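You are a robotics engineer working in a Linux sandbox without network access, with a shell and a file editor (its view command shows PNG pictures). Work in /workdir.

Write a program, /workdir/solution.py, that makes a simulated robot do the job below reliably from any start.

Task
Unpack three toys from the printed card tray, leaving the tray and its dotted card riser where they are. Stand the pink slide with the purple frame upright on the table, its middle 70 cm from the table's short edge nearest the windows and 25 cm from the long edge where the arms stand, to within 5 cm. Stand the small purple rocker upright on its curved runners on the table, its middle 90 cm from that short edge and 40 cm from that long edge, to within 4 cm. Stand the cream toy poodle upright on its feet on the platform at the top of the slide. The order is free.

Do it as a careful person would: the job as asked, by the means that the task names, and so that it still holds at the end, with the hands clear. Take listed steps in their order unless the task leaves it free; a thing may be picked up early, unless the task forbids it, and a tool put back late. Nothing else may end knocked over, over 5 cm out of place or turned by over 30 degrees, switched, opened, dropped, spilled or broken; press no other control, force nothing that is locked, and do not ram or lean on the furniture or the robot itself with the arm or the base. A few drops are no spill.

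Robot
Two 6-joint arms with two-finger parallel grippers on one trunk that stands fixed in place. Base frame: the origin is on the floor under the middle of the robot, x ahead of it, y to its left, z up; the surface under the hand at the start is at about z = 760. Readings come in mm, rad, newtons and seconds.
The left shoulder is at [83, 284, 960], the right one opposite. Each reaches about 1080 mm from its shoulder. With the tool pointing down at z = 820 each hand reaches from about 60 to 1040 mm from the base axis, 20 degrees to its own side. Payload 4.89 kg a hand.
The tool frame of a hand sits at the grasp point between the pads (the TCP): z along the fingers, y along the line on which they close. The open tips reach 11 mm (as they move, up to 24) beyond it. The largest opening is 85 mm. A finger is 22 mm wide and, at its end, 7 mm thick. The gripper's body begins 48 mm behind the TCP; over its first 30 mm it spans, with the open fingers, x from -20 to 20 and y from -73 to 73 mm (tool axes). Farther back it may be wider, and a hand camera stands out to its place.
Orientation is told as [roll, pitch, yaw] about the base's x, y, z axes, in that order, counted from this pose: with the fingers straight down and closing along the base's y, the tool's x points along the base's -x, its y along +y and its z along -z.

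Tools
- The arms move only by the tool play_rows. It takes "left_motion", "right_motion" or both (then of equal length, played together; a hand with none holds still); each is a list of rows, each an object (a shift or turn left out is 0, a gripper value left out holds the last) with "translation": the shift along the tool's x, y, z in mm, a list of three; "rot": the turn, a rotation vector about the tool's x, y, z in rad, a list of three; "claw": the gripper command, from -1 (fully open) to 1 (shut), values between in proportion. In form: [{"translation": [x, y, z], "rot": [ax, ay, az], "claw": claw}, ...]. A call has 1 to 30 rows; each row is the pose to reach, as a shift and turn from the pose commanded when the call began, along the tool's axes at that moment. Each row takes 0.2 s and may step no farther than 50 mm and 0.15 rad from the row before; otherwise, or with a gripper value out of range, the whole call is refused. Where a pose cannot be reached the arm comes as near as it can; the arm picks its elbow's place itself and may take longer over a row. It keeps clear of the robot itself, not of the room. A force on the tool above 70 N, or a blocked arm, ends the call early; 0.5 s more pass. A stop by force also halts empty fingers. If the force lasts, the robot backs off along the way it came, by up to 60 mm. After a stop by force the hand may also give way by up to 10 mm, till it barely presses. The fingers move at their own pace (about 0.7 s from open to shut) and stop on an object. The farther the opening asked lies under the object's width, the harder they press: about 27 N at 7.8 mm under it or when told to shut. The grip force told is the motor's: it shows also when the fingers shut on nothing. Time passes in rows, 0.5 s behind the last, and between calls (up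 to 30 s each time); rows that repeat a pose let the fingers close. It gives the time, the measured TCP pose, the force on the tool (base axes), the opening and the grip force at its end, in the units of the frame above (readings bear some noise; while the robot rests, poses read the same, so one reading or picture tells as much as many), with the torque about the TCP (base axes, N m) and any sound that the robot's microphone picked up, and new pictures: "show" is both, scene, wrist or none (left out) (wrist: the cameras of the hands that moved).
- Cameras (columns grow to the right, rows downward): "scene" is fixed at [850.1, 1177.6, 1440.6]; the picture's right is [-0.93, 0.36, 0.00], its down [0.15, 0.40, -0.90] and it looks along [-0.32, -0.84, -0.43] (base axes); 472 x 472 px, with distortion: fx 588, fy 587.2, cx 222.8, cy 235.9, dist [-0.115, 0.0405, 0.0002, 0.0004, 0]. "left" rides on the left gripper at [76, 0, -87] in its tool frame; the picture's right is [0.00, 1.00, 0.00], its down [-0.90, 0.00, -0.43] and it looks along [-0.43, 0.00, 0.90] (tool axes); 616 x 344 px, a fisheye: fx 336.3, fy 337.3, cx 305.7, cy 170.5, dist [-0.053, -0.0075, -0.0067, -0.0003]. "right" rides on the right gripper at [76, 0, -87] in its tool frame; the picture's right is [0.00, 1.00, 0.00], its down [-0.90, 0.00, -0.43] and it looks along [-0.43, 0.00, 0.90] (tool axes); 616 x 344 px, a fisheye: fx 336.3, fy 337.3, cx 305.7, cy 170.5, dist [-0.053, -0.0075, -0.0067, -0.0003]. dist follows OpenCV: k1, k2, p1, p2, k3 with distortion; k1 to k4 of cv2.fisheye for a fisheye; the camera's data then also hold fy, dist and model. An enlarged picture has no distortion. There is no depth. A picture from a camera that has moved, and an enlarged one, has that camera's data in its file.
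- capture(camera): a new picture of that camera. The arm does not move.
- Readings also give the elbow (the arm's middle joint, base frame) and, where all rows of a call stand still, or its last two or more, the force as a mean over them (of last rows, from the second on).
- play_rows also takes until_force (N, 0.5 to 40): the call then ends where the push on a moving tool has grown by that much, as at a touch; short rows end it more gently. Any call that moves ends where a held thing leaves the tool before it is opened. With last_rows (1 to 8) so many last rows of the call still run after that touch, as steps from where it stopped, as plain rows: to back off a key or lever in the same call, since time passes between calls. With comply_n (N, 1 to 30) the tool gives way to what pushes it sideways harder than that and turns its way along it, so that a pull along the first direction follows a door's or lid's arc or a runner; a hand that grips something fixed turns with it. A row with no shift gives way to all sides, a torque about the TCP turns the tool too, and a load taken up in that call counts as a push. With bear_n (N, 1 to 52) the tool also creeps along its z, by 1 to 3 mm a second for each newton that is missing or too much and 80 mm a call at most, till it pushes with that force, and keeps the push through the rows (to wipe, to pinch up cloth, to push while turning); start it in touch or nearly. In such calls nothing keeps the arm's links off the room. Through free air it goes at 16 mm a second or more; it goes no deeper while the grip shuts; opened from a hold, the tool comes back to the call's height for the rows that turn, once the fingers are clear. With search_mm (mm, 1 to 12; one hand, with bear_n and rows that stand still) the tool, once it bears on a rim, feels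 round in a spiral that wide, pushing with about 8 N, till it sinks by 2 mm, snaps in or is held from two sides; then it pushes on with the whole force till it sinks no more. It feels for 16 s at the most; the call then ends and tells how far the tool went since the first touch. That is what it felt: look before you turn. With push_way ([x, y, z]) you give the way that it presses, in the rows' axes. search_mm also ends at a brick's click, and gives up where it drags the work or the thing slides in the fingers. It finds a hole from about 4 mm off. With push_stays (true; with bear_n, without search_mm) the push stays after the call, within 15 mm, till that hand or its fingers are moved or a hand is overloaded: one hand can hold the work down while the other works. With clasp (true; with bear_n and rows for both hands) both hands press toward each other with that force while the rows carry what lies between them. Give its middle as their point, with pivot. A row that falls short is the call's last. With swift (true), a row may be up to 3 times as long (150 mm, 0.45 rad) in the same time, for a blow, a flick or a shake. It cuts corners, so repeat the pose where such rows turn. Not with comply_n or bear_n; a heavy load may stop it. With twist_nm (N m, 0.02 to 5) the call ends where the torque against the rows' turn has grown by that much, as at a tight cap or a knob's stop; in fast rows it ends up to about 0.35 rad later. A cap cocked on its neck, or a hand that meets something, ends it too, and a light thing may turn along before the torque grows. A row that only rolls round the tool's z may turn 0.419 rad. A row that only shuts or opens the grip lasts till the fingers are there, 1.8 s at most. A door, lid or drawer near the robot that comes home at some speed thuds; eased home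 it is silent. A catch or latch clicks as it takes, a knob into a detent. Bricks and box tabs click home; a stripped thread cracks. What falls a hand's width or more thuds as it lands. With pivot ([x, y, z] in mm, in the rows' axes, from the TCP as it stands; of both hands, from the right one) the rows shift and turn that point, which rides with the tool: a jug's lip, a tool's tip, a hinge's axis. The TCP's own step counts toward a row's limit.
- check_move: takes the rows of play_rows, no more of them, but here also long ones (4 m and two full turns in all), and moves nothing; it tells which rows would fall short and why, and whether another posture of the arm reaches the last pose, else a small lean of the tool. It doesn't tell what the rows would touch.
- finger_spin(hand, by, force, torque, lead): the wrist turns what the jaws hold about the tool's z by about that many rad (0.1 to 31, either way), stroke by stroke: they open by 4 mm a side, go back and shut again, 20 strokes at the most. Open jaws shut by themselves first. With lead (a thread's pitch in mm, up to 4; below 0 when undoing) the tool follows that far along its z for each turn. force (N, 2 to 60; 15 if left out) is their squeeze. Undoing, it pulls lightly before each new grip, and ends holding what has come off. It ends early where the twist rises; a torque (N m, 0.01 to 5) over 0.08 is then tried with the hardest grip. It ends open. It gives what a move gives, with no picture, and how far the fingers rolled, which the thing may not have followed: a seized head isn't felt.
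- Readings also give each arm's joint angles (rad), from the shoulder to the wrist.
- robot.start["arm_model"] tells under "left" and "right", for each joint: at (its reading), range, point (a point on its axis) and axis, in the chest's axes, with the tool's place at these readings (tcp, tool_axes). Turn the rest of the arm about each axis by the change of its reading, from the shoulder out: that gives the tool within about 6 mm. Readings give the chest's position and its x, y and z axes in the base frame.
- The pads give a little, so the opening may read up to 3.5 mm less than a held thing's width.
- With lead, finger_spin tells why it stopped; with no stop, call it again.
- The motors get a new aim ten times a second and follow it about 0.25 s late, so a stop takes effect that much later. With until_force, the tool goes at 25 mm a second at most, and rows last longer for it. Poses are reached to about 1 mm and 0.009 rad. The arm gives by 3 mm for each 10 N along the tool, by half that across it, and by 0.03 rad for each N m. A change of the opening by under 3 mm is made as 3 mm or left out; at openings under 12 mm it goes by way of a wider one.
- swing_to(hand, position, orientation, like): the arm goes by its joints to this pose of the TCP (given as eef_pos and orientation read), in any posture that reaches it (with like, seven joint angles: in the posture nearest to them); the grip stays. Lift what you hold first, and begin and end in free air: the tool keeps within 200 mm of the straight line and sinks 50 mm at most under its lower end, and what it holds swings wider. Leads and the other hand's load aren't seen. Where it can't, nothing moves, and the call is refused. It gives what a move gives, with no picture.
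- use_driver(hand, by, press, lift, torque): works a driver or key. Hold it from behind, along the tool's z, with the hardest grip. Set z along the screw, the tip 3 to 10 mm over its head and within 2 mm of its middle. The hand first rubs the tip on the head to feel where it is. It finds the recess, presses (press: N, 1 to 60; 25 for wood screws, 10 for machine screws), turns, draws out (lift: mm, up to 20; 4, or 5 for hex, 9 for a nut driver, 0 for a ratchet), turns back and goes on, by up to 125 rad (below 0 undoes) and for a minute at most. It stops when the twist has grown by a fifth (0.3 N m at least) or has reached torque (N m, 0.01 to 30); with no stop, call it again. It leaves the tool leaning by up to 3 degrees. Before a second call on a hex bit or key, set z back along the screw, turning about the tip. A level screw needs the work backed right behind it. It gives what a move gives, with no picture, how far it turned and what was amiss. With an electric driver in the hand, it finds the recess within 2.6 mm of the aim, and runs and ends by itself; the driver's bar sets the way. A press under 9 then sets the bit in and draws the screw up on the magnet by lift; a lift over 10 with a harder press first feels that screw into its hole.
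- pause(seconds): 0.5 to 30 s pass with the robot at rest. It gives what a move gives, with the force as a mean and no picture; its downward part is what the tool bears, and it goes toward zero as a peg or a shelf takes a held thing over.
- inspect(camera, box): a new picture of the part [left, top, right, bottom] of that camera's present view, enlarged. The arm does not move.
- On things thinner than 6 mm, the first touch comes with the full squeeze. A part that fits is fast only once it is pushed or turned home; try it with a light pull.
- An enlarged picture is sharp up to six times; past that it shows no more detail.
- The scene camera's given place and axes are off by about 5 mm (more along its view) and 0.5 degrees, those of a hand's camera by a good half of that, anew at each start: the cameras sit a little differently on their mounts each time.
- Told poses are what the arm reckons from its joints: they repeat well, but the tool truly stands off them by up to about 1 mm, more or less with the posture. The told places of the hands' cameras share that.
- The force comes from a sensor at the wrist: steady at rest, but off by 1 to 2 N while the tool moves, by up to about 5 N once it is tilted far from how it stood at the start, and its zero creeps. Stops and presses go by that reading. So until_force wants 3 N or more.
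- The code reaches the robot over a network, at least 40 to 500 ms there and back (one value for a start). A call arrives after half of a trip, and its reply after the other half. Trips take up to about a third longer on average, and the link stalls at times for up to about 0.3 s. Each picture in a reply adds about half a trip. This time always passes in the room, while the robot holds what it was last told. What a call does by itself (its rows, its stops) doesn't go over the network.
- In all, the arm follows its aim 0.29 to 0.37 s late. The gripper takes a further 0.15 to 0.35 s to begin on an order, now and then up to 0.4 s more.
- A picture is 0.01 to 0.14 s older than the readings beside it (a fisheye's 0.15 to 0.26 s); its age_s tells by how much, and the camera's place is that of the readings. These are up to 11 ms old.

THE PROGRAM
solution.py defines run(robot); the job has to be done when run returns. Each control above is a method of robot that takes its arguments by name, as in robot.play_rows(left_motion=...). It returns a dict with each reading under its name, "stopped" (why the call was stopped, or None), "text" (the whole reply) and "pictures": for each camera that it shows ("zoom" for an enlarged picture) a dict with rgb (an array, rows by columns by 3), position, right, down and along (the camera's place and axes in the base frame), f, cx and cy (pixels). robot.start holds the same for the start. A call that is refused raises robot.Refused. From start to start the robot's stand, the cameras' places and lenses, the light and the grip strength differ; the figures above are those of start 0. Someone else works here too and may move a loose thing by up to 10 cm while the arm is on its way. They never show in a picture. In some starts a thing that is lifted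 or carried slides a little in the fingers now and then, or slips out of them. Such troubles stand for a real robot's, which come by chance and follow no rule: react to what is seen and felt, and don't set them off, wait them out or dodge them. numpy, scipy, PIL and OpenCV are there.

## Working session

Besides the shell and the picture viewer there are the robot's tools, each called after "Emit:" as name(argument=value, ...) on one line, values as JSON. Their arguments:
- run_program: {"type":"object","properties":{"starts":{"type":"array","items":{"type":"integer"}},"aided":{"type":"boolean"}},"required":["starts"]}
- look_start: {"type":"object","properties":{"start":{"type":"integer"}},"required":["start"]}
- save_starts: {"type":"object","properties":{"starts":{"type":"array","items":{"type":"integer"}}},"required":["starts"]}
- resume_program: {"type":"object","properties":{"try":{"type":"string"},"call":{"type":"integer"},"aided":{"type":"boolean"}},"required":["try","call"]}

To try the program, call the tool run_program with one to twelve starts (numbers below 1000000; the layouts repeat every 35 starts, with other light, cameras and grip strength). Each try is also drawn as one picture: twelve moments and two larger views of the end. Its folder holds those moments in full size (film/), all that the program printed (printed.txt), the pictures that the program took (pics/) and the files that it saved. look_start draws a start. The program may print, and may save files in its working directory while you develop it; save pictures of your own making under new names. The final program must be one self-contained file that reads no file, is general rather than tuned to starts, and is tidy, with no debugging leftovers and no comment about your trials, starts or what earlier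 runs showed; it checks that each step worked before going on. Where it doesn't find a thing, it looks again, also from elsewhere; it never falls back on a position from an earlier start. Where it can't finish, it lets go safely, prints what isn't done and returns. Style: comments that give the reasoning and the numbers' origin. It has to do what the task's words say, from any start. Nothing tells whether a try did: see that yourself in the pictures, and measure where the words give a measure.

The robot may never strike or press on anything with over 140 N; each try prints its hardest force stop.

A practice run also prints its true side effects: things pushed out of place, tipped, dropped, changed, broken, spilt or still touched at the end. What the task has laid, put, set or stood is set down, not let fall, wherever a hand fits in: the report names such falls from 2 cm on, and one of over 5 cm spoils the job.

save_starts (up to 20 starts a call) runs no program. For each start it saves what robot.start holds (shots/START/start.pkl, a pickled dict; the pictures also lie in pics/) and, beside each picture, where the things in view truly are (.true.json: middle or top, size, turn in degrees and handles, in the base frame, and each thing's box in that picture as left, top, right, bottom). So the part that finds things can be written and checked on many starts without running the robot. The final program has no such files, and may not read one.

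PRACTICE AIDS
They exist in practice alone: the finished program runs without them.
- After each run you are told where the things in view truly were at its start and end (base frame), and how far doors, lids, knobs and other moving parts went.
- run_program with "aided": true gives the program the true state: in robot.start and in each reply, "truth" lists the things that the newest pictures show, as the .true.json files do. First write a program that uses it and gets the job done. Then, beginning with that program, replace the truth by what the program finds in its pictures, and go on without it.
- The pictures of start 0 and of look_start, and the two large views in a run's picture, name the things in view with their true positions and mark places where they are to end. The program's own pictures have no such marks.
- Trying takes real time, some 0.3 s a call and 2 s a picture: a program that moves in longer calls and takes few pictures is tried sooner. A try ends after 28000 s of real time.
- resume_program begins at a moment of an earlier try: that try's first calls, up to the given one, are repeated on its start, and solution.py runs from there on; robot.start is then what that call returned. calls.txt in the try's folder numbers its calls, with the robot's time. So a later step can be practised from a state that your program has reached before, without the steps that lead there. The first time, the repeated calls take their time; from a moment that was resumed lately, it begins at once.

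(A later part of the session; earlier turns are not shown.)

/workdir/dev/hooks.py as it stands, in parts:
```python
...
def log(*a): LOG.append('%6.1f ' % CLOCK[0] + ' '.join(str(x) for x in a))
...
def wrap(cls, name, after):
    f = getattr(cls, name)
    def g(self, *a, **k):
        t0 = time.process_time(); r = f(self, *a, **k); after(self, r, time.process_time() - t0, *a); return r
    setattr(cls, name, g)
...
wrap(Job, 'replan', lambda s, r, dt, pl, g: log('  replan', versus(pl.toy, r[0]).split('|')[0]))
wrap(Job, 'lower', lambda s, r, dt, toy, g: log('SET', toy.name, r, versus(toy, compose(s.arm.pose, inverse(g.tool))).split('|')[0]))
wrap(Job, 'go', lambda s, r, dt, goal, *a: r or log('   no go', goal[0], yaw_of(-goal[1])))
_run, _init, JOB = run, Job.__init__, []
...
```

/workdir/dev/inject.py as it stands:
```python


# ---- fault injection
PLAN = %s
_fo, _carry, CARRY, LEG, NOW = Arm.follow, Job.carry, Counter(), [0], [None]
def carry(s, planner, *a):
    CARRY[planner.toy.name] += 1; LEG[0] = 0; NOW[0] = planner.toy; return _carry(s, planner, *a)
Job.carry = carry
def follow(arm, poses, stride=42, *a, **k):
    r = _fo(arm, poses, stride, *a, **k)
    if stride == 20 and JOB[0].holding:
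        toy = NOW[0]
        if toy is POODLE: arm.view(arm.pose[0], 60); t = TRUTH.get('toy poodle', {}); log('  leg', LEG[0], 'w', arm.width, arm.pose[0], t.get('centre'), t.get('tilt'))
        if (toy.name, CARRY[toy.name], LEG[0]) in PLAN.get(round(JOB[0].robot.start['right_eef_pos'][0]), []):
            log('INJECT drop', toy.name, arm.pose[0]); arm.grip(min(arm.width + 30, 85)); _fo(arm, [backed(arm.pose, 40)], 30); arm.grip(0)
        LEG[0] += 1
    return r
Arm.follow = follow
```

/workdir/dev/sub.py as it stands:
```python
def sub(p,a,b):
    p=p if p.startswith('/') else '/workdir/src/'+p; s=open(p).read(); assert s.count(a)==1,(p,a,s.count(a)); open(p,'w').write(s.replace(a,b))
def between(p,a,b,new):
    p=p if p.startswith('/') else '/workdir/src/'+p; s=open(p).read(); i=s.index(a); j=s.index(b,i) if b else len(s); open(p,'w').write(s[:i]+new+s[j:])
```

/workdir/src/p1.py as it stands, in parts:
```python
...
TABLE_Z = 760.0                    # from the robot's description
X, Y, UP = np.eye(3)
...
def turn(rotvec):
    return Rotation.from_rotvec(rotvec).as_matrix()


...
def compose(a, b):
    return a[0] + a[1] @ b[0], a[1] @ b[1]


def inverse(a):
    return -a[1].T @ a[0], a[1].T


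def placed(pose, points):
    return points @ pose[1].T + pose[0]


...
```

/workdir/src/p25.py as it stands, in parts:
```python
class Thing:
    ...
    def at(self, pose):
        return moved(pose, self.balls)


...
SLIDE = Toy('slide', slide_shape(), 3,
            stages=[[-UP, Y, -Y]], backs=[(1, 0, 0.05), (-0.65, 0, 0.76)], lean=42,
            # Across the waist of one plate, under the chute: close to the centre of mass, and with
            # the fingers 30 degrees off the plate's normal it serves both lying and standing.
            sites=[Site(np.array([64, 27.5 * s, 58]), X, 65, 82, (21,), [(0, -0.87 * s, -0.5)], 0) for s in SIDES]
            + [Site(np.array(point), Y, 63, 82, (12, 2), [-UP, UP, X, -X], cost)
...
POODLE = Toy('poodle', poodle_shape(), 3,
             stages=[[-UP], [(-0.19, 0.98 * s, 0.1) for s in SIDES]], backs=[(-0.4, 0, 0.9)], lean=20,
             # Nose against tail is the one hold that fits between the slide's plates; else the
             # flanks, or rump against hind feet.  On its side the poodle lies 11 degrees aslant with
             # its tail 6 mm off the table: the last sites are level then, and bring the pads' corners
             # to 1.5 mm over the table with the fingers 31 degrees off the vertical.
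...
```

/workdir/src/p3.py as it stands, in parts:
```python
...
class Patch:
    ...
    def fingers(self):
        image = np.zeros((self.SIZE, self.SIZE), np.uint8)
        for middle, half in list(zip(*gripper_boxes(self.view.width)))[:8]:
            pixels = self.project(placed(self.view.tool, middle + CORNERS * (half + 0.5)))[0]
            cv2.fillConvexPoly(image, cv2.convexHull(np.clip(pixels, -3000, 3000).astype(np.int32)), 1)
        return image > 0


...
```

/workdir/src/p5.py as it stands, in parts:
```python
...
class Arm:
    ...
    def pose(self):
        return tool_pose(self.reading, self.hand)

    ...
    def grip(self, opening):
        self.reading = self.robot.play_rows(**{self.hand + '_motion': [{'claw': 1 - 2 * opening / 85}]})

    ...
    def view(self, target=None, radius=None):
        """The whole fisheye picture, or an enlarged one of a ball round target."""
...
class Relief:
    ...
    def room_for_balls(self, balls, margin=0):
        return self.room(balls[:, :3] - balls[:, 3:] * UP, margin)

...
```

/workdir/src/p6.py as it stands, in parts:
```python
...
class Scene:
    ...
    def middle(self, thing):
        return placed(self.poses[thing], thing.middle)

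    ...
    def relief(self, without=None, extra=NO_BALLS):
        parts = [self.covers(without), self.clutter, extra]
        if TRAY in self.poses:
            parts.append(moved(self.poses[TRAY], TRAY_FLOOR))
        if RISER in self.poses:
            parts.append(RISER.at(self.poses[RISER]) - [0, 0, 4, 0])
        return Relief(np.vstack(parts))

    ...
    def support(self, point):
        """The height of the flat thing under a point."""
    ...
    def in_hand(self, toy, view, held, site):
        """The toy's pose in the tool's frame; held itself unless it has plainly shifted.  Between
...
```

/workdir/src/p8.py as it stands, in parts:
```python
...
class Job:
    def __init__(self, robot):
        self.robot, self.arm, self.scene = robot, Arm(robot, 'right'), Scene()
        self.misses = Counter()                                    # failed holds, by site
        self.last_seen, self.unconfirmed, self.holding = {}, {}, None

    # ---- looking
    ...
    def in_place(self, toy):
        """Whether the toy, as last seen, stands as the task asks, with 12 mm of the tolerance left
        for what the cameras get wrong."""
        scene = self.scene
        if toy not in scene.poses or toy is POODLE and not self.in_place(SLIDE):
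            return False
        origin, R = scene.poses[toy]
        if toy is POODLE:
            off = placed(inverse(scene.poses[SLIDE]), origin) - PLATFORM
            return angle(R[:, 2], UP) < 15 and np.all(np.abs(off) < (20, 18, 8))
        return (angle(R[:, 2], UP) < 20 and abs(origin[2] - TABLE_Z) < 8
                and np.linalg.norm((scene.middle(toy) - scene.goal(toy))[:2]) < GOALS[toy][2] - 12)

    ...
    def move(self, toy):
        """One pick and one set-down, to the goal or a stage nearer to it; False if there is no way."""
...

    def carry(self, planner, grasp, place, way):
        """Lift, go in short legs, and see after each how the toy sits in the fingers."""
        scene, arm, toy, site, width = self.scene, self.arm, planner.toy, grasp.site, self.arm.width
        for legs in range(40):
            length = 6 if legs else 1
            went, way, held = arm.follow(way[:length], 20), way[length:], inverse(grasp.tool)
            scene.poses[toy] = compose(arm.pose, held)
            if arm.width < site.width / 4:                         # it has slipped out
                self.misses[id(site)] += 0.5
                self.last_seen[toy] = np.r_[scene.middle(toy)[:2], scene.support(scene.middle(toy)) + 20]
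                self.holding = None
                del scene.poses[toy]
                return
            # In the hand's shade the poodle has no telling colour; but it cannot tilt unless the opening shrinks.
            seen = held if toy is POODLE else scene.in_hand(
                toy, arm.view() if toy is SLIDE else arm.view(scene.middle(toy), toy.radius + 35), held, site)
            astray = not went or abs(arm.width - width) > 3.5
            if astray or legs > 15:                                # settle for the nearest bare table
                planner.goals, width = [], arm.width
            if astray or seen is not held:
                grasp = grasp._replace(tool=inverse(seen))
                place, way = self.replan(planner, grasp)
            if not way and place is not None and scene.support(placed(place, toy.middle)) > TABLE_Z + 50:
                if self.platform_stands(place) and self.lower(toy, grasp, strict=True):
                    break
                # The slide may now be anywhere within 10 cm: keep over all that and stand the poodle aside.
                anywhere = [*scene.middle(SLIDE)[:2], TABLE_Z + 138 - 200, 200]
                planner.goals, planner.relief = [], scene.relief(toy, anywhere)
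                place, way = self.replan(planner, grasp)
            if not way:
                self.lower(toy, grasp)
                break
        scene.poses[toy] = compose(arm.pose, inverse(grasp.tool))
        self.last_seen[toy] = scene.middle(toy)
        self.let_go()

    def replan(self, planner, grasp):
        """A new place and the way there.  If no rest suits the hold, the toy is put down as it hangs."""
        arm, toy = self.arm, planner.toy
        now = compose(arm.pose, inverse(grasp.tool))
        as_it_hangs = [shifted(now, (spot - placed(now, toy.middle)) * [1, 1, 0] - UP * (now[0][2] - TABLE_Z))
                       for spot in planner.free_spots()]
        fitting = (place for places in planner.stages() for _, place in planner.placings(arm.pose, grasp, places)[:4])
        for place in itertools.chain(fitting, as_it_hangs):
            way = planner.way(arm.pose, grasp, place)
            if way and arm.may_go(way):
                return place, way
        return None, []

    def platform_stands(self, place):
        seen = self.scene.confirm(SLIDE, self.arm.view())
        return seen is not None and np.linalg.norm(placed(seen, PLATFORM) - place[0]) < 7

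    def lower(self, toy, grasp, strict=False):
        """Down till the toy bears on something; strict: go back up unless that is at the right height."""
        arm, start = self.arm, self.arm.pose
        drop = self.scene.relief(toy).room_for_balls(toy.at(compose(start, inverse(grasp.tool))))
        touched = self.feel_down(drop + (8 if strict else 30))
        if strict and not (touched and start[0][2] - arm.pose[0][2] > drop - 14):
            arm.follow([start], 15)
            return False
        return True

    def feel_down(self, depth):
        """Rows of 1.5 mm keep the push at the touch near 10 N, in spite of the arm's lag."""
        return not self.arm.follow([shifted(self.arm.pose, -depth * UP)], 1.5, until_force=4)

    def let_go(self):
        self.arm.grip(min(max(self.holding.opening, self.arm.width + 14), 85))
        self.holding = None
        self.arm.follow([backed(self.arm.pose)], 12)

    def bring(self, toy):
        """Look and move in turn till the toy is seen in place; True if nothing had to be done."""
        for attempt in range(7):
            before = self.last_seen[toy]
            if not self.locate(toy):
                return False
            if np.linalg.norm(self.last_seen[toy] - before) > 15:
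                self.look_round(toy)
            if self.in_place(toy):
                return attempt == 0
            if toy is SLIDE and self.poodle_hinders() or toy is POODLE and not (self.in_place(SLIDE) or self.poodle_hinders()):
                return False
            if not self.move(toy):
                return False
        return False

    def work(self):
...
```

```bash
cd /workdir/dev; python3 - <<'E'
from sub import *
sub('p8.py',"""        self.last_seen, self.unconfirmed, self.holding = {}, {}, None
""","""        self.fallen = set()                                        # to be set down anew, wherever they landed
        self.last_seen, self.unconfirmed, self.holding = {}, {}, None
""")
sub('p8.py',"        if toy not in scene.poses or toy is POODLE and not self.in_place(SLIDE):","        if toy not in scene.poses or toy in self.fallen or toy is POODLE and not self.in_place(SLIDE):")
between('p8.py',"    def carry(","    def replan(",'''    def carry(self, planner, grasp, place, way):
        """Lift, go in short legs, and see after each how the toy sits in the fingers."""
        scene, arm, toy, site, width = self.scene, self.arm, planner.toy, grasp.site, self.arm.width
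        self.fallen.add(toy)                                       # till it is felt to stand
        for legs in range(40):
            length = 6 if legs else 1
            went, way, held = arm.follow(way[:length], 20), way[length:], inverse(grasp.tool)
            scene.poses[toy] = compose(arm.pose, held)
            if not went:
                arm.grip(0)                                        # fingers that have lost it take a while to shut
            if arm.width < site.width / 4:
                self.misses[id(site)] += 0.5
                self.last_seen[toy] = np.r_[scene.middle(toy)[:2], scene.support(scene.middle(toy)) + 20]
                self.holding = None
                del scene.poses[toy]
                return
            # In the hand's shade the poodle has no telling colour; but it cannot tilt unless the opening shrinks.
            seen = held if toy is POODLE else scene.in_hand(
                toy, arm.view() if toy is SLIDE else arm.view(scene.middle(toy), toy.radius + 35), held, site)
            astray = not went or abs(arm.width - width) > 3.5
            if astray or legs > 15:                                # settle for the nearest bare table
                planner.goals, width = [], arm.width
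            if astray or seen is not held:
                grasp = grasp._replace(tool=inverse(seen))
                place, way = self.replan(planner, grasp)
            if not way and place is not None and scene.support(placed(place, toy.middle)) > TABLE_Z + 50:
                hover = arm.pose
                if self.platform_stands(place) and (self.lower(toy, grasp, 8) or arm.width < site.width / 4):
                    break
                # The slide may now be anywhere within 10 cm: keep over all that and stand the poodle aside.
                arm.follow([hover], 15)
                anywhere = [*scene.middle(SLIDE)[:2], TABLE_Z + 138 - 200, 200]
                planner.goals, planner.relief = [], scene.relief(toy, anywhere)
                place, way = self.replan(planner, grasp)
            if not way:
                self.lower(toy, grasp, 30)
                break
        scene.poses[toy] = compose(arm.pose, inverse(grasp.tool))
        self.last_seen[toy] = scene.middle(toy)
        self.let_go()

''')
between('p8.py',"    def lower(","    def feel_down(",'''    def lower(self, toy, grasp, beyond):
        """Down till the toy bears on something, at most so far beyond where it should.  True if it
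        does, still held, and no more than 16 mm early: a toy can slide that far in the fingers."""
        arm, start = self.arm, self.arm.pose
        drop = self.scene.relief(toy).room_for_balls(toy.at(compose(start, inverse(grasp.tool))))
        stands = (self.feel_down(drop + beyond) and start[0][2] - arm.pose[0][2] > drop - 16
                  and arm.width > grasp.site.width / 4 and 'left the tool' not in arm.reading['text'])
        if stands:
            self.fallen.discard(toy)
        return stands

''')
sub('p8.py',"""            if not self.move(toy):
                return False
""","""            if not self.move(toy):
                self.fallen.discard(toy)                           # nothing more can be done about that
                return False
""")
sub('/workdir/dev/hooks.py',"wrap(Job, 'lower', lambda s, r, dt, toy, g:","wrap(Job, 'lower', lambda s, r, dt, toy, g, b:")
sub('/workdir/dev/inject.py',"""        if (toy.name, CARRY[toy.name], LEG[0]) in PLAN.get(round(JOB[0].robot.start['right_eef_pos'][0]), []):
            log('INJECT drop', toy.name, arm.pose[0]); arm.grip""","""        for f in PLAN.get(round(JOB[0].robot.start['right_eef_pos'][0]), []):
          if f[:3] == (toy.name, CARRY[toy.name], LEG[0]):
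            if len(f) > 3: _fo(arm, [(arm.pose[0] + f[4] * UP, arm.pose[1] @ turn(Y * np.radians(f[3])))], 20)
            log('INJECT drop', toy.name, arm.pose[0]); arm.grip""")
E
sed -n '/def carry/,/def replan/p' ../src/p8.py | grep -n "lower" 
```

```text
28:                if self.platform_stands(place) and (self.lower(toy, grasp, 8) or arm.width < site.width / 4):
36:                self.lower(toy, grasp, 30)
```

```bash
cd /workdir && cat build.sh && wc -l src/*.py && ls dev && ls
```

```text
#!/bin/bash
# build.sh [dev [extra files]]
cd /workdir; cat $(ls src/p*.py | LC_ALL=C sort) > solution.py
if [ "$1" = dev ]; then shift; cat dev/hooks.py "$@" >> solution.py; fi
python3 -c "import solution" && wc -l solution.py
   97 src/p1.py
  124 src/p2.py
  111 src/p25.py
  218 src/p3.py
   65 src/p4.py
  205 src/p5.py
  237 src/p6.py
  126 src/p7.py
  311 src/p8.py
 1494 total
base.py
data.py
dump.py
ex1.py
ex2.py
ex3.py
ex4.py
ex5.py
ex6.py
ex7.py
hooks.py
inject.py
lg.sh
lib.py
ov.py
poses.py
rec.py
rect.py
resume.py
show.py
sub.py
t_a.py
t_ba.py
t_edge.py
t_fit.py
t_fl.py
t_fp.py
t_id.py
t_ih.py
t_ik.py
t_ncc.py
t_p2.py
t_p3.py
t_plan.py
t_pm.py
t_rect.py
t_sv.py
t_tray.py
build.sh
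dev
mont.py
pics
runs
shots
solution.py
src
start0
tab.py
```

```bash
cd /workdir && cat src/p1.py src/p2.py src/p25.py
```

```text
import functools
import itertools
from collections import Counter, namedtuple

import cv2
import numpy as np
from scipy.optimize import least_squares
from scipy.spatial.distance import cdist
from scipy.spatial.transform import Rotation

# Units are mm, rad and N.  A pose is a pair (origin, 3x3 matrix whose columns are the axes).
TABLE_Z = 760.0                    # from the robot's description
X, Y, UP = np.eye(3)
NO_BALLS = np.zeros((0, 4))


# ---------------------------------------------------------------- geometry

def unit(v):
    v = np.asarray(v, float)
    return v / np.maximum(np.linalg.norm(v, axis=-1, keepdims=True), 1e-9)


def turn(rotvec):
    return Rotation.from_rotvec(rotvec).as_matrix()


def rotvec(R):
    return Rotation.from_matrix(R).as_rotvec()


def angle(a, b):
    """Degrees between two directions."""
    return np.degrees(np.arccos(np.clip(unit(a) @ unit(b), -1, 1)))


def yawed(degrees):
    return turn(UP * np.radians(degrees))


def align(a, b):
    """The least rotation that takes direction a to direction b."""
    axis = np.cross(a, b)
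    if np.linalg.norm(axis) < 1e-6:
        axis = np.cross(a, [0.8, 0.6, 0.01])
    return turn(unit(axis) * np.radians(angle(a, b)))


def compose(a, b):
    return a[0] + a[1] @ b[0], a[1] @ b[1]


def inverse(a):
    return -a[1].T @ a[0], a[1].T


def placed(pose, points):
    return points @ pose[1].T + pose[0]


def shifted(pose, by):
    return pose[0] + by, pose[1]


def tool_pose(reading, hand):
    """Orientation is told from the pose with the fingers down and the tool's x along -x."""
    R = Rotation.from_euler('xyz', reading[hand + '_orientation']).as_matrix() @ np.diag([-1., 1, -1])
    return np.array(reading[hand + '_eef_pos'], float), R


# ---------------------------------------------------------------- cameras

class View:
    """A picture of the hand camera with the tool pose and the opening at which it was taken."""

    def __init__(self, picture, tool, width, mount):
        self.picture, self.tool, self.width = picture, tool, width
        self.eye, self.axes = compose(tool, mount)

    def project(self, points):
        """Pixels of points in the base frame; what the lens cannot see lands far outside."""
        p, c = (points - self.eye) @ self.axes, self.picture
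        r = np.maximum(np.hypot(p[:, 0], p[:, 1]), 1e-9)
        off_axis = np.arctan2(r, p[:, 2])
        if c.get('model') == 'fisheye':
            d = off_axis * np.polyval([*c['dist'][::-1], 1], off_axis ** 2)
        else:
            d = np.tan(np.minimum(off_axis, 1.55))
        d = np.where(off_axis > (1.15 if c.get('model') == 'fisheye' else 1.5), 1e2, d)
        return p[:, :2] * (d / r)[:, None] * [c['f'], c.get('fy', c['f'])] + [c['cx'], c['cy']]

    def colours(self, points):
        """The colours that the picture shows at a grid of points, and where it shows any."""
        px = self.project(points.reshape(-1, 3)).astype(np.float32).reshape(*points.shape[:2], 2)
        rgb = self.picture['rgb']
        inside = np.all((px > 1) & (px < np.array(rgb.shape[1::-1]) - 2), axis=2)
        return cv2.remap(rgb, px, None, cv2.INTER_LINEAR).astype(np.float32), inside


# ---------------------------------------------------------------- shapes
# Every thing is a union of balls (x, y, z, radius), which serves both to compare it with a
# picture and to keep the gripper off it.  The sizes were measured in rectified close-ups.
# A toy's origin is under its middle when it stands upright, with z up.

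def rod(points, radius, step):
    """Balls along a polyline."""
    points = np.array(points, float)
    way = np.r_[0, np.cumsum(np.linalg.norm(np.diff(points, axis=0), axis=1))]
    at = np.linspace(0, way[-1], int(way[-1] / step) + 2)
    return np.array([[*(np.interp(s, way, c) for c in points.T), radius] for s in at])


def sheet(edge_a, edge_b, radius, step):
    """Balls over the surface between two polylines of equally many points."""
    a, b = np.array(edge_a, float), np.array(edge_b, float)
    n = int(np.linalg.norm(a - b, axis=1).max() / step) + 2
    return np.vstack([rod(a + (b - a) * t, radius, step) for t in np.linspace(0, 1, n)])


def both_sides(*parts):
    balls = np.vstack(parts)
    return np.vstack([balls, balls * [1, -1, 1, 1]])


def slide_shape():
    """x runs from the chute's foot to the ladder; two pierced plates carry the platform."""
    outline = [(33, 3.5), (33, 20), (30.2, 40), (26.5, 60), (25.3, 75), (27.5, 100), (28, 115),
               (27, 124), (22, 131), (11, 134.5)]
    plate = sheet([(64.5 - w, 28, z) for w, z in outline], [(64.5 + w, 28, z) for w, z in outline], 3.5, 5.5)
    rims = []
    for z, radius in ((104, 18.5), (33.5, 21)):
        plate = plate[np.hypot(plate[:, 0] - 64.5, plate[:, 2] - z) > radius]
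        rims.append(rod([(64.5 + radius * np.cos(a), 28, z + radius * np.sin(a))
                         for a in np.linspace(0, 2 * np.pi, 17)], 3.5, 5.5))
    rungs = [rod([(x, 2, z), (x, 22, z)], 3, 5) for x0, z in ((92, 22), (88, 44), (85, 65)) for x in (x0, x0 - 6)]
    rail = [(33, 94.5), (21, 92.5), (11, 87.5), (0, 80), (-20, 61), (-41, 44), (-61, 28), (-82, 17), (-98, 13)]
    bed = [(33, 87), (21, 85.5), (11, 79), (0, 71), (-20, 53.5), (-41, 37), (-61, 22), (-82, 9.5), (-98, 3)]
    chute_side = sheet([(x, 20.5, z) for x, z in rail], [(x, 20.5, z) for x, z in bed], 2.5, 5.5)
    chute = sheet([(x, 3, z + 1) for x, z in bed], [(x, 15, z + 1) for x, z in bed], 3.5, 7)
    platform = sheet([(37, 3, 83), (82, 3, 83)], [(37, 21, 83), (82, 21, 83)], 4, 7)
    return {'purple': both_sides(plate, *rims, *rungs), 'pink': both_sides(chute_side, chute, platform)}


def rocker_shape():
    """x runs from the handlebar to the backrest; the runners are arcs of 53 mm radius."""
    runner = [(53 * np.sin(a), 15.3, 55.2 - 53 * np.cos(a)) for a in np.linspace(-0.74, 0.74, 9)]
    bars = [runner, [(-20, 15.3, 23.5), (19, 15.3, 23.5)], [(-16, 0, 26), (-18.5, 0, 41), (-18.5, 14, 41)]]
    struts = [[(x0, 15.3, 23), (x1, 15.3, z)] for x0, x1, z in ((-13, -19.5, 7), (0, 0, 3), (13, 19.5, 7))]
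    slats = [[(x, 1.5, 25), (x, 14, 25)] for x in (-16, -7, 2, 11)]
    backrest = sheet([(18, 1.5, 26), (18, 1.5, 42)], [(18, 13, 26), (18, 13, 42)], 1.9, 3.5)
    return {'purple': both_sides(*(rod(b, 2.2, 3) for b in bars), *(rod(s, 1.7, 3) for s in struts),
                                 *(rod(s, 2, 3) for s in slats), backrest, [(0, 15.3, 14, 2.5)])}


def poodle_shape():
    """x runs from the tail to the nose."""
    trunk = [(3.8, 0, 19.4, 7.3), (-4.2, 0, 19.7, 10.2), (-11, 0, 20.8, 8.1), (9.7, 0, 29.1, 8.7),
             (7.1, 0, 32.6, 6), (19.5, 0, 27, 3.7), (-19.3, 0, 27.3, 3.9)]
    legs = [rod([(x, 4.2, 13), (x, 5.8, 6)], 2.8, 3) for x in (4.7, -12.2)]
    feet = [(x, 5.8, 3.7, 3.7) for x in (4.6, -12.4)]
    ears = rod([(4.5, 7.5, 22), (6.5, 8.3, 30)], 3, 4)
    return {'fleece': np.vstack([trunk, both_sides(*legs, feet, ears)])}


def tray_shape():
    """The green of the print: lawn round a sandpit, a tree's crown, and grass up both ends.
    x runs along the tray, y from the low front flap to the back wall, z = 0 is the table."""
    lawn = sheet([(-203, -131, 2), (223, -131, 2)], [(-203, 12, 2), (223, 12, 2)], 6, 10)
    lawn = lawn[np.hypot((lawn[:, 0] - 155) / 70, (lawn[:, 1] + 50) / 32) > 1]
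    crown = sheet([(-8, 74, 2), (106, 74, 2)], [(20, 130, 2), (80, 130, 2)], 6, 10)
    wall = sheet([(-210, -125, 6), (-210, 12, 6)], [(-227, -102, 70), (-218, 40, 80)], 6, 10)
    flap = sheet([(233, -110, 6), (233, 12, 6)], [(281, -125, 56), (281, 12, 56)], 6, 10)
    return {'green': np.vstack([lawn, crown, wall, flap])}


def tray_walls():
    """The back wall, the side wall that leans out, and the hinged flaps in front and at the end."""
    return np.vstack([sheet([(-212, 137, 3), (232, 137, 3)], [(-212, 137, 95), (232, 137, 95)], 2, 4),
                      sheet([(-210, -137, 3), (-210, 137, 3)], [(-231, -107, 76), (-212, 137, 95)], 2, 4),
                      sheet([(-212, -138, 3), (255, -138, 3)], [(-220, -144, 19), (255, -144, 19)], 2, 4),
                      sheet([(230, -135, 3), (230, 145, 3)], [(290, -135, 70), (290, 145, 95)], 2, 4)])


def slab(half_x, half_y, top):
    """Balls that make a flat top in a relief."""
    return sheet([(4 - half_x, 4 - half_y, top - 4), (half_x - 4, 4 - half_y, top - 4)],
                 [(4 - half_x, half_y - 4, top - 4), (half_x - 4, half_y - 4, top - 4)], 4, 5)


def gripper_boxes(width):
    """The gripper as boxes (middle, half sizes) in the tool frame, at an opening."""
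    tip, w = fingertip(width), width / 2
    pair = [((-11, w, tip - 6), (11, w + 7, tip)),                 # the thin end of a finger
            ((-11, w, tip - 38), (11, w + 13, tip - 6)),           # the rest of the pad
            ((-14, w, tip - 52), (14, w + 33, tip - 36)),          # knuckle
            ((-20, min(w, 30), -60), (20, max(w + 31, 60), tip - 46))]    # links
    boxes = pair + [((a[0], -b[1], a[2]), (b[0], -a[1], b[2])) for a, b in pair]
    boxes += [((-20, -66, -100), (20, 66, -48)),                   # palm
              ((-38, -40, -190), (38, 40, -78)),                   # body and flange
              ((38, -22, -118), (97, 22, -78)),                    # camera on its bracket
              ((-57, -21, -122), (-33, 21, -80))]                  # plug box opposite
    low, high = np.array(boxes, float).transpose(1, 0, 2)
    return (low + high) / 2, (high - low) / 2


def fingertip(width):
    """The fingers swing on links: their tips stand 11 mm beyond the TCP when open, 24 when shut."""
    return np.interp(width, [0, 30, 50, 65, 85], [24, 24, 22, 19, 11])


CORNERS = np.array(list(itertools.product((-1, 1), repeat=3)))


@functools.lru_cache
def gripper_points(width):
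    """Points over the gripper's surface, close enough that no wall of the relief fits between."""
    points = []
    for middle, half in zip(*gripper_boxes(width)):
        grid = np.stack(np.meshgrid(*(np.linspace(-1, 1, int(h / 3.5) + 2) for h in half)), axis=-1).reshape(-1, 3)
        points.append(middle + half * grid[np.abs(grid).max(axis=1) == 1])
    return np.vstack(points)


class Thing:
    """A shape in its colours, the most telling colour first.  thinnest: its finest detail;
    parted: the widest gap by which something may part its colour in a picture."""

    def __init__(self, name, parts, thinnest, parted=4):
        self.name, self.parts, self.thinnest, self.parted = name, parts, thinnest, parted
        self.colour = next(iter(parts))
        self.balls = np.vstack(list(parts.values()))
        centres, radii = self.balls[:, :3], self.balls[:, 3:]
        self.middle = ((centres - radii).min(axis=0) + (centres + radii).max(axis=0)) / 2
        self.radius = (np.linalg.norm(centres - self.middle, axis=1) + radii[:, 0]).max()
        self.blob = parts[self.colour][:, :3].mean(axis=0)         # where a picture's blob has its middle
        self.spread = self.radius + np.linalg.norm(self.blob - self.middle)

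    def at(self, pose):
        return moved(pose, self.balls)


def moved(pose, balls):
    return np.c_[placed(pose, balls[:, :3]), balls[:, 3]]


# Where a toy can be pinched: the point between the pads, the line on which they close, the width
# there, the opening to come with, how far past the point the tips may go (best first), the
# directions the fingers best point in, a cost for how little the hold is to be trusted, and the
# degrees by which the fingers may point otherwise.
Site = namedtuple('Site', 'point closing width opening depths best cost leeway', defaults=[65])
Grasp = namedtuple('Grasp', 'cost tool site')                      # tool: its pose in the toy's frame
SIDES = (-1, 1)


class Toy(Thing):
    """Each stable way to lie is told as the toy's direction that then points down.  stages: those
    from which one move leads to the goal, then those from which it takes two.  One grip can tip a
    toy by about 100 degrees at most, for the camera on one side of the hand and the plug box on
    the other must stay off the table.  So a toy on its back is first leant past the angle at which
    it tips (lean, in degrees), and let roll onto its side.  sway: the degrees by which it may swing
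    between the pads before its centre of mass hangs under them."""

    def __init__(self, name, parts, thinnest, stages, backs, lean, sites, sway=0):
        super().__init__(name, parts, thinnest)
        self.rests = unit([*itertools.chain(*stages), *backs])
        self.stages = [*map(unit, stages), [unit(unit(down) + np.tan(np.radians(lean)) * s * Y)
                                            for down in backs for s in SIDES]]
        self.sites, self.sway = sites, sway

    def grasps(self):
        """Every way round each site in which the open fingers come in without touching the toy."""
        found = []
        for site, degrees in itertools.product(self.sites, range(0, 360, 10)):
            z = turn(site.closing * np.radians(degrees)) @ unit(np.cross(site.closing, site.best[0]))
            off_best = min(angle(z, best) for best in site.best)
            for (k, depth), y in itertools.product(enumerate(site.depths), (site.closing, -site.closing)):
                tool = (site.point + z * (depth - fingertip(site.width)), np.stack([np.cross(y, z), y, z], axis=1))
                if off_best < site.leeway and all(self.gap(shifted(tool, -z * back), site.opening) > 1 for back in (0, 15, 30)):
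                    found.append(Grasp(site.cost + 0.4 * k + off_best / 40, tool, site))
        return sorted(found, key=lambda grasp: grasp.cost)

    def gap(self, tool, width):
        """The least distance between the toy and the gripper, whose pose is given in the toy's frame."""
        middles, halves = gripper_boxes(width)
        outside = np.abs(placed(inverse(tool), self.balls[:, :3])[:, None] - middles) - halves
        return (np.linalg.norm(np.maximum(outside, 0), axis=2) - self.balls[:, 3:]).min()

    def swept(self, grasp):
        """Balls, in the tool's frame, of all the room that the toy may take up in this grasp."""
        held = inverse(grasp.tool)
        balls, pivot = self.at(held), placed(held, grasp.site.point)
        swings = (turn(Y * np.radians(a)) for a in np.unique(np.linspace(-self.sway, self.sway, 7)))
        return np.vstack([moved((pivot - R @ pivot, R), balls) for R in swings])

    def resting(self, down, yaw, place):
        """The pose on the table with the middle over place."""
        R = yawed(yaw) @ align(down, -UP)
        origin = place - R @ self.middle
        origin[2] = TABLE_Z - (self.balls[:, :3] @ R[2] - self.balls[:, 3]).min()
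        return origin, R


SLIDE = Toy('slide', slide_shape(), 3,
            stages=[[-UP, Y, -Y]], backs=[(1, 0, 0.05), (-0.65, 0, 0.76)], lean=42,
            # Across the waist of one plate, under the chute: close to the centre of mass, and with
            # the fingers 30 degrees off the plate's normal it serves both lying and standing.
            sites=[Site(np.array([64, 27.5 * s, 58]), X, 65, 82, (21,), [(0, -0.87 * s, -0.5)], 0) for s in SIDES]
            + [Site(np.array(point), Y, 63, 82, (12, 2), [-UP, UP, X, -X], cost)
               for point, cost in (((50, 0, 112), 1.5), ((50, 0, 70), 2), ((50, 0, 20), 2.5))],
            sway=55)
ROCKER = Toy('rocker', rocker_shape(), 1.5,
             stages=[[-UP, Y, -Y]], backs=[UP, (0.78, 0, 0.62), (-0.78, 0, 0.62)], lean=42,
             # Seat against runners; handlebar against backrest; side against side.
             sites=[Site(np.array([0, 0, 13.3]), UP, 25.3, 40, (12, 7), [Y, -Y], 0),
                    Site(np.array([0, 0, 34.5]), X, 42.4, 60, (9, 4), [(0, 0.77 * s, -0.64) for s in SIDES], 0.3),
                    Site(np.array([0, 0, 19]), Y, 35, 52, (10, 3), [-UP, UP, X, -X], 0.5)])
POODLE = Toy('poodle', poodle_shape(), 3,
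             stages=[[-UP], [(-0.19, 0.98 * s, 0.1) for s in SIDES]], backs=[(-0.4, 0, 0.9)], lean=20,
             # Nose against tail is the one hold that fits between the slide's plates; else the
             # flanks, or rump against hind feet.  On its side the poodle lies 11 degrees aslant with
             # its tail 6 mm off the table: the last sites are level then, and bring the pads' corners
             # to 1.5 mm over the table with the fingers 31 degrees off the vertical.
             sites=[Site(np.array([0, 0, 27]), X, 46, 62, (16, 11, 6), [-UP, Y, -Y], 0),
                    Site(np.array([-5, 0, 20]), Y, 21, 40, (10, 4), [-UP, UP, X, -X], 1),
                    Site(np.array([-11, 0, 15.5]), UP, 31, 50, (6, 4, 2), [Y, -Y, X], 2)]
             + [Site(np.array([0, 0.8 * s, 19.2]), unit([0.98, 0.19 * s, 0]), 45, 58, (3.7,), [(-0.172, 0.888 * s, -0.427)], 1, 5)
                for s in SIDES])
PLATFORM = np.array([60.5, 0, 87])                                 # the middle of its top, in the slide's frame
TRAY = Thing('tray', tray_shape(), 4, parted=110)                  # the slide lies across the lawn
RISER = Thing('riser', {'dotted': slab(67.5, 42.5, 32) + [0, 0, 4, 0]}, 4, parted=40)     # balls centred on its top
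RISER_SEAT = np.array([-132.5, 84.2, 0])                           # its place when pushed into the tray's corner
```

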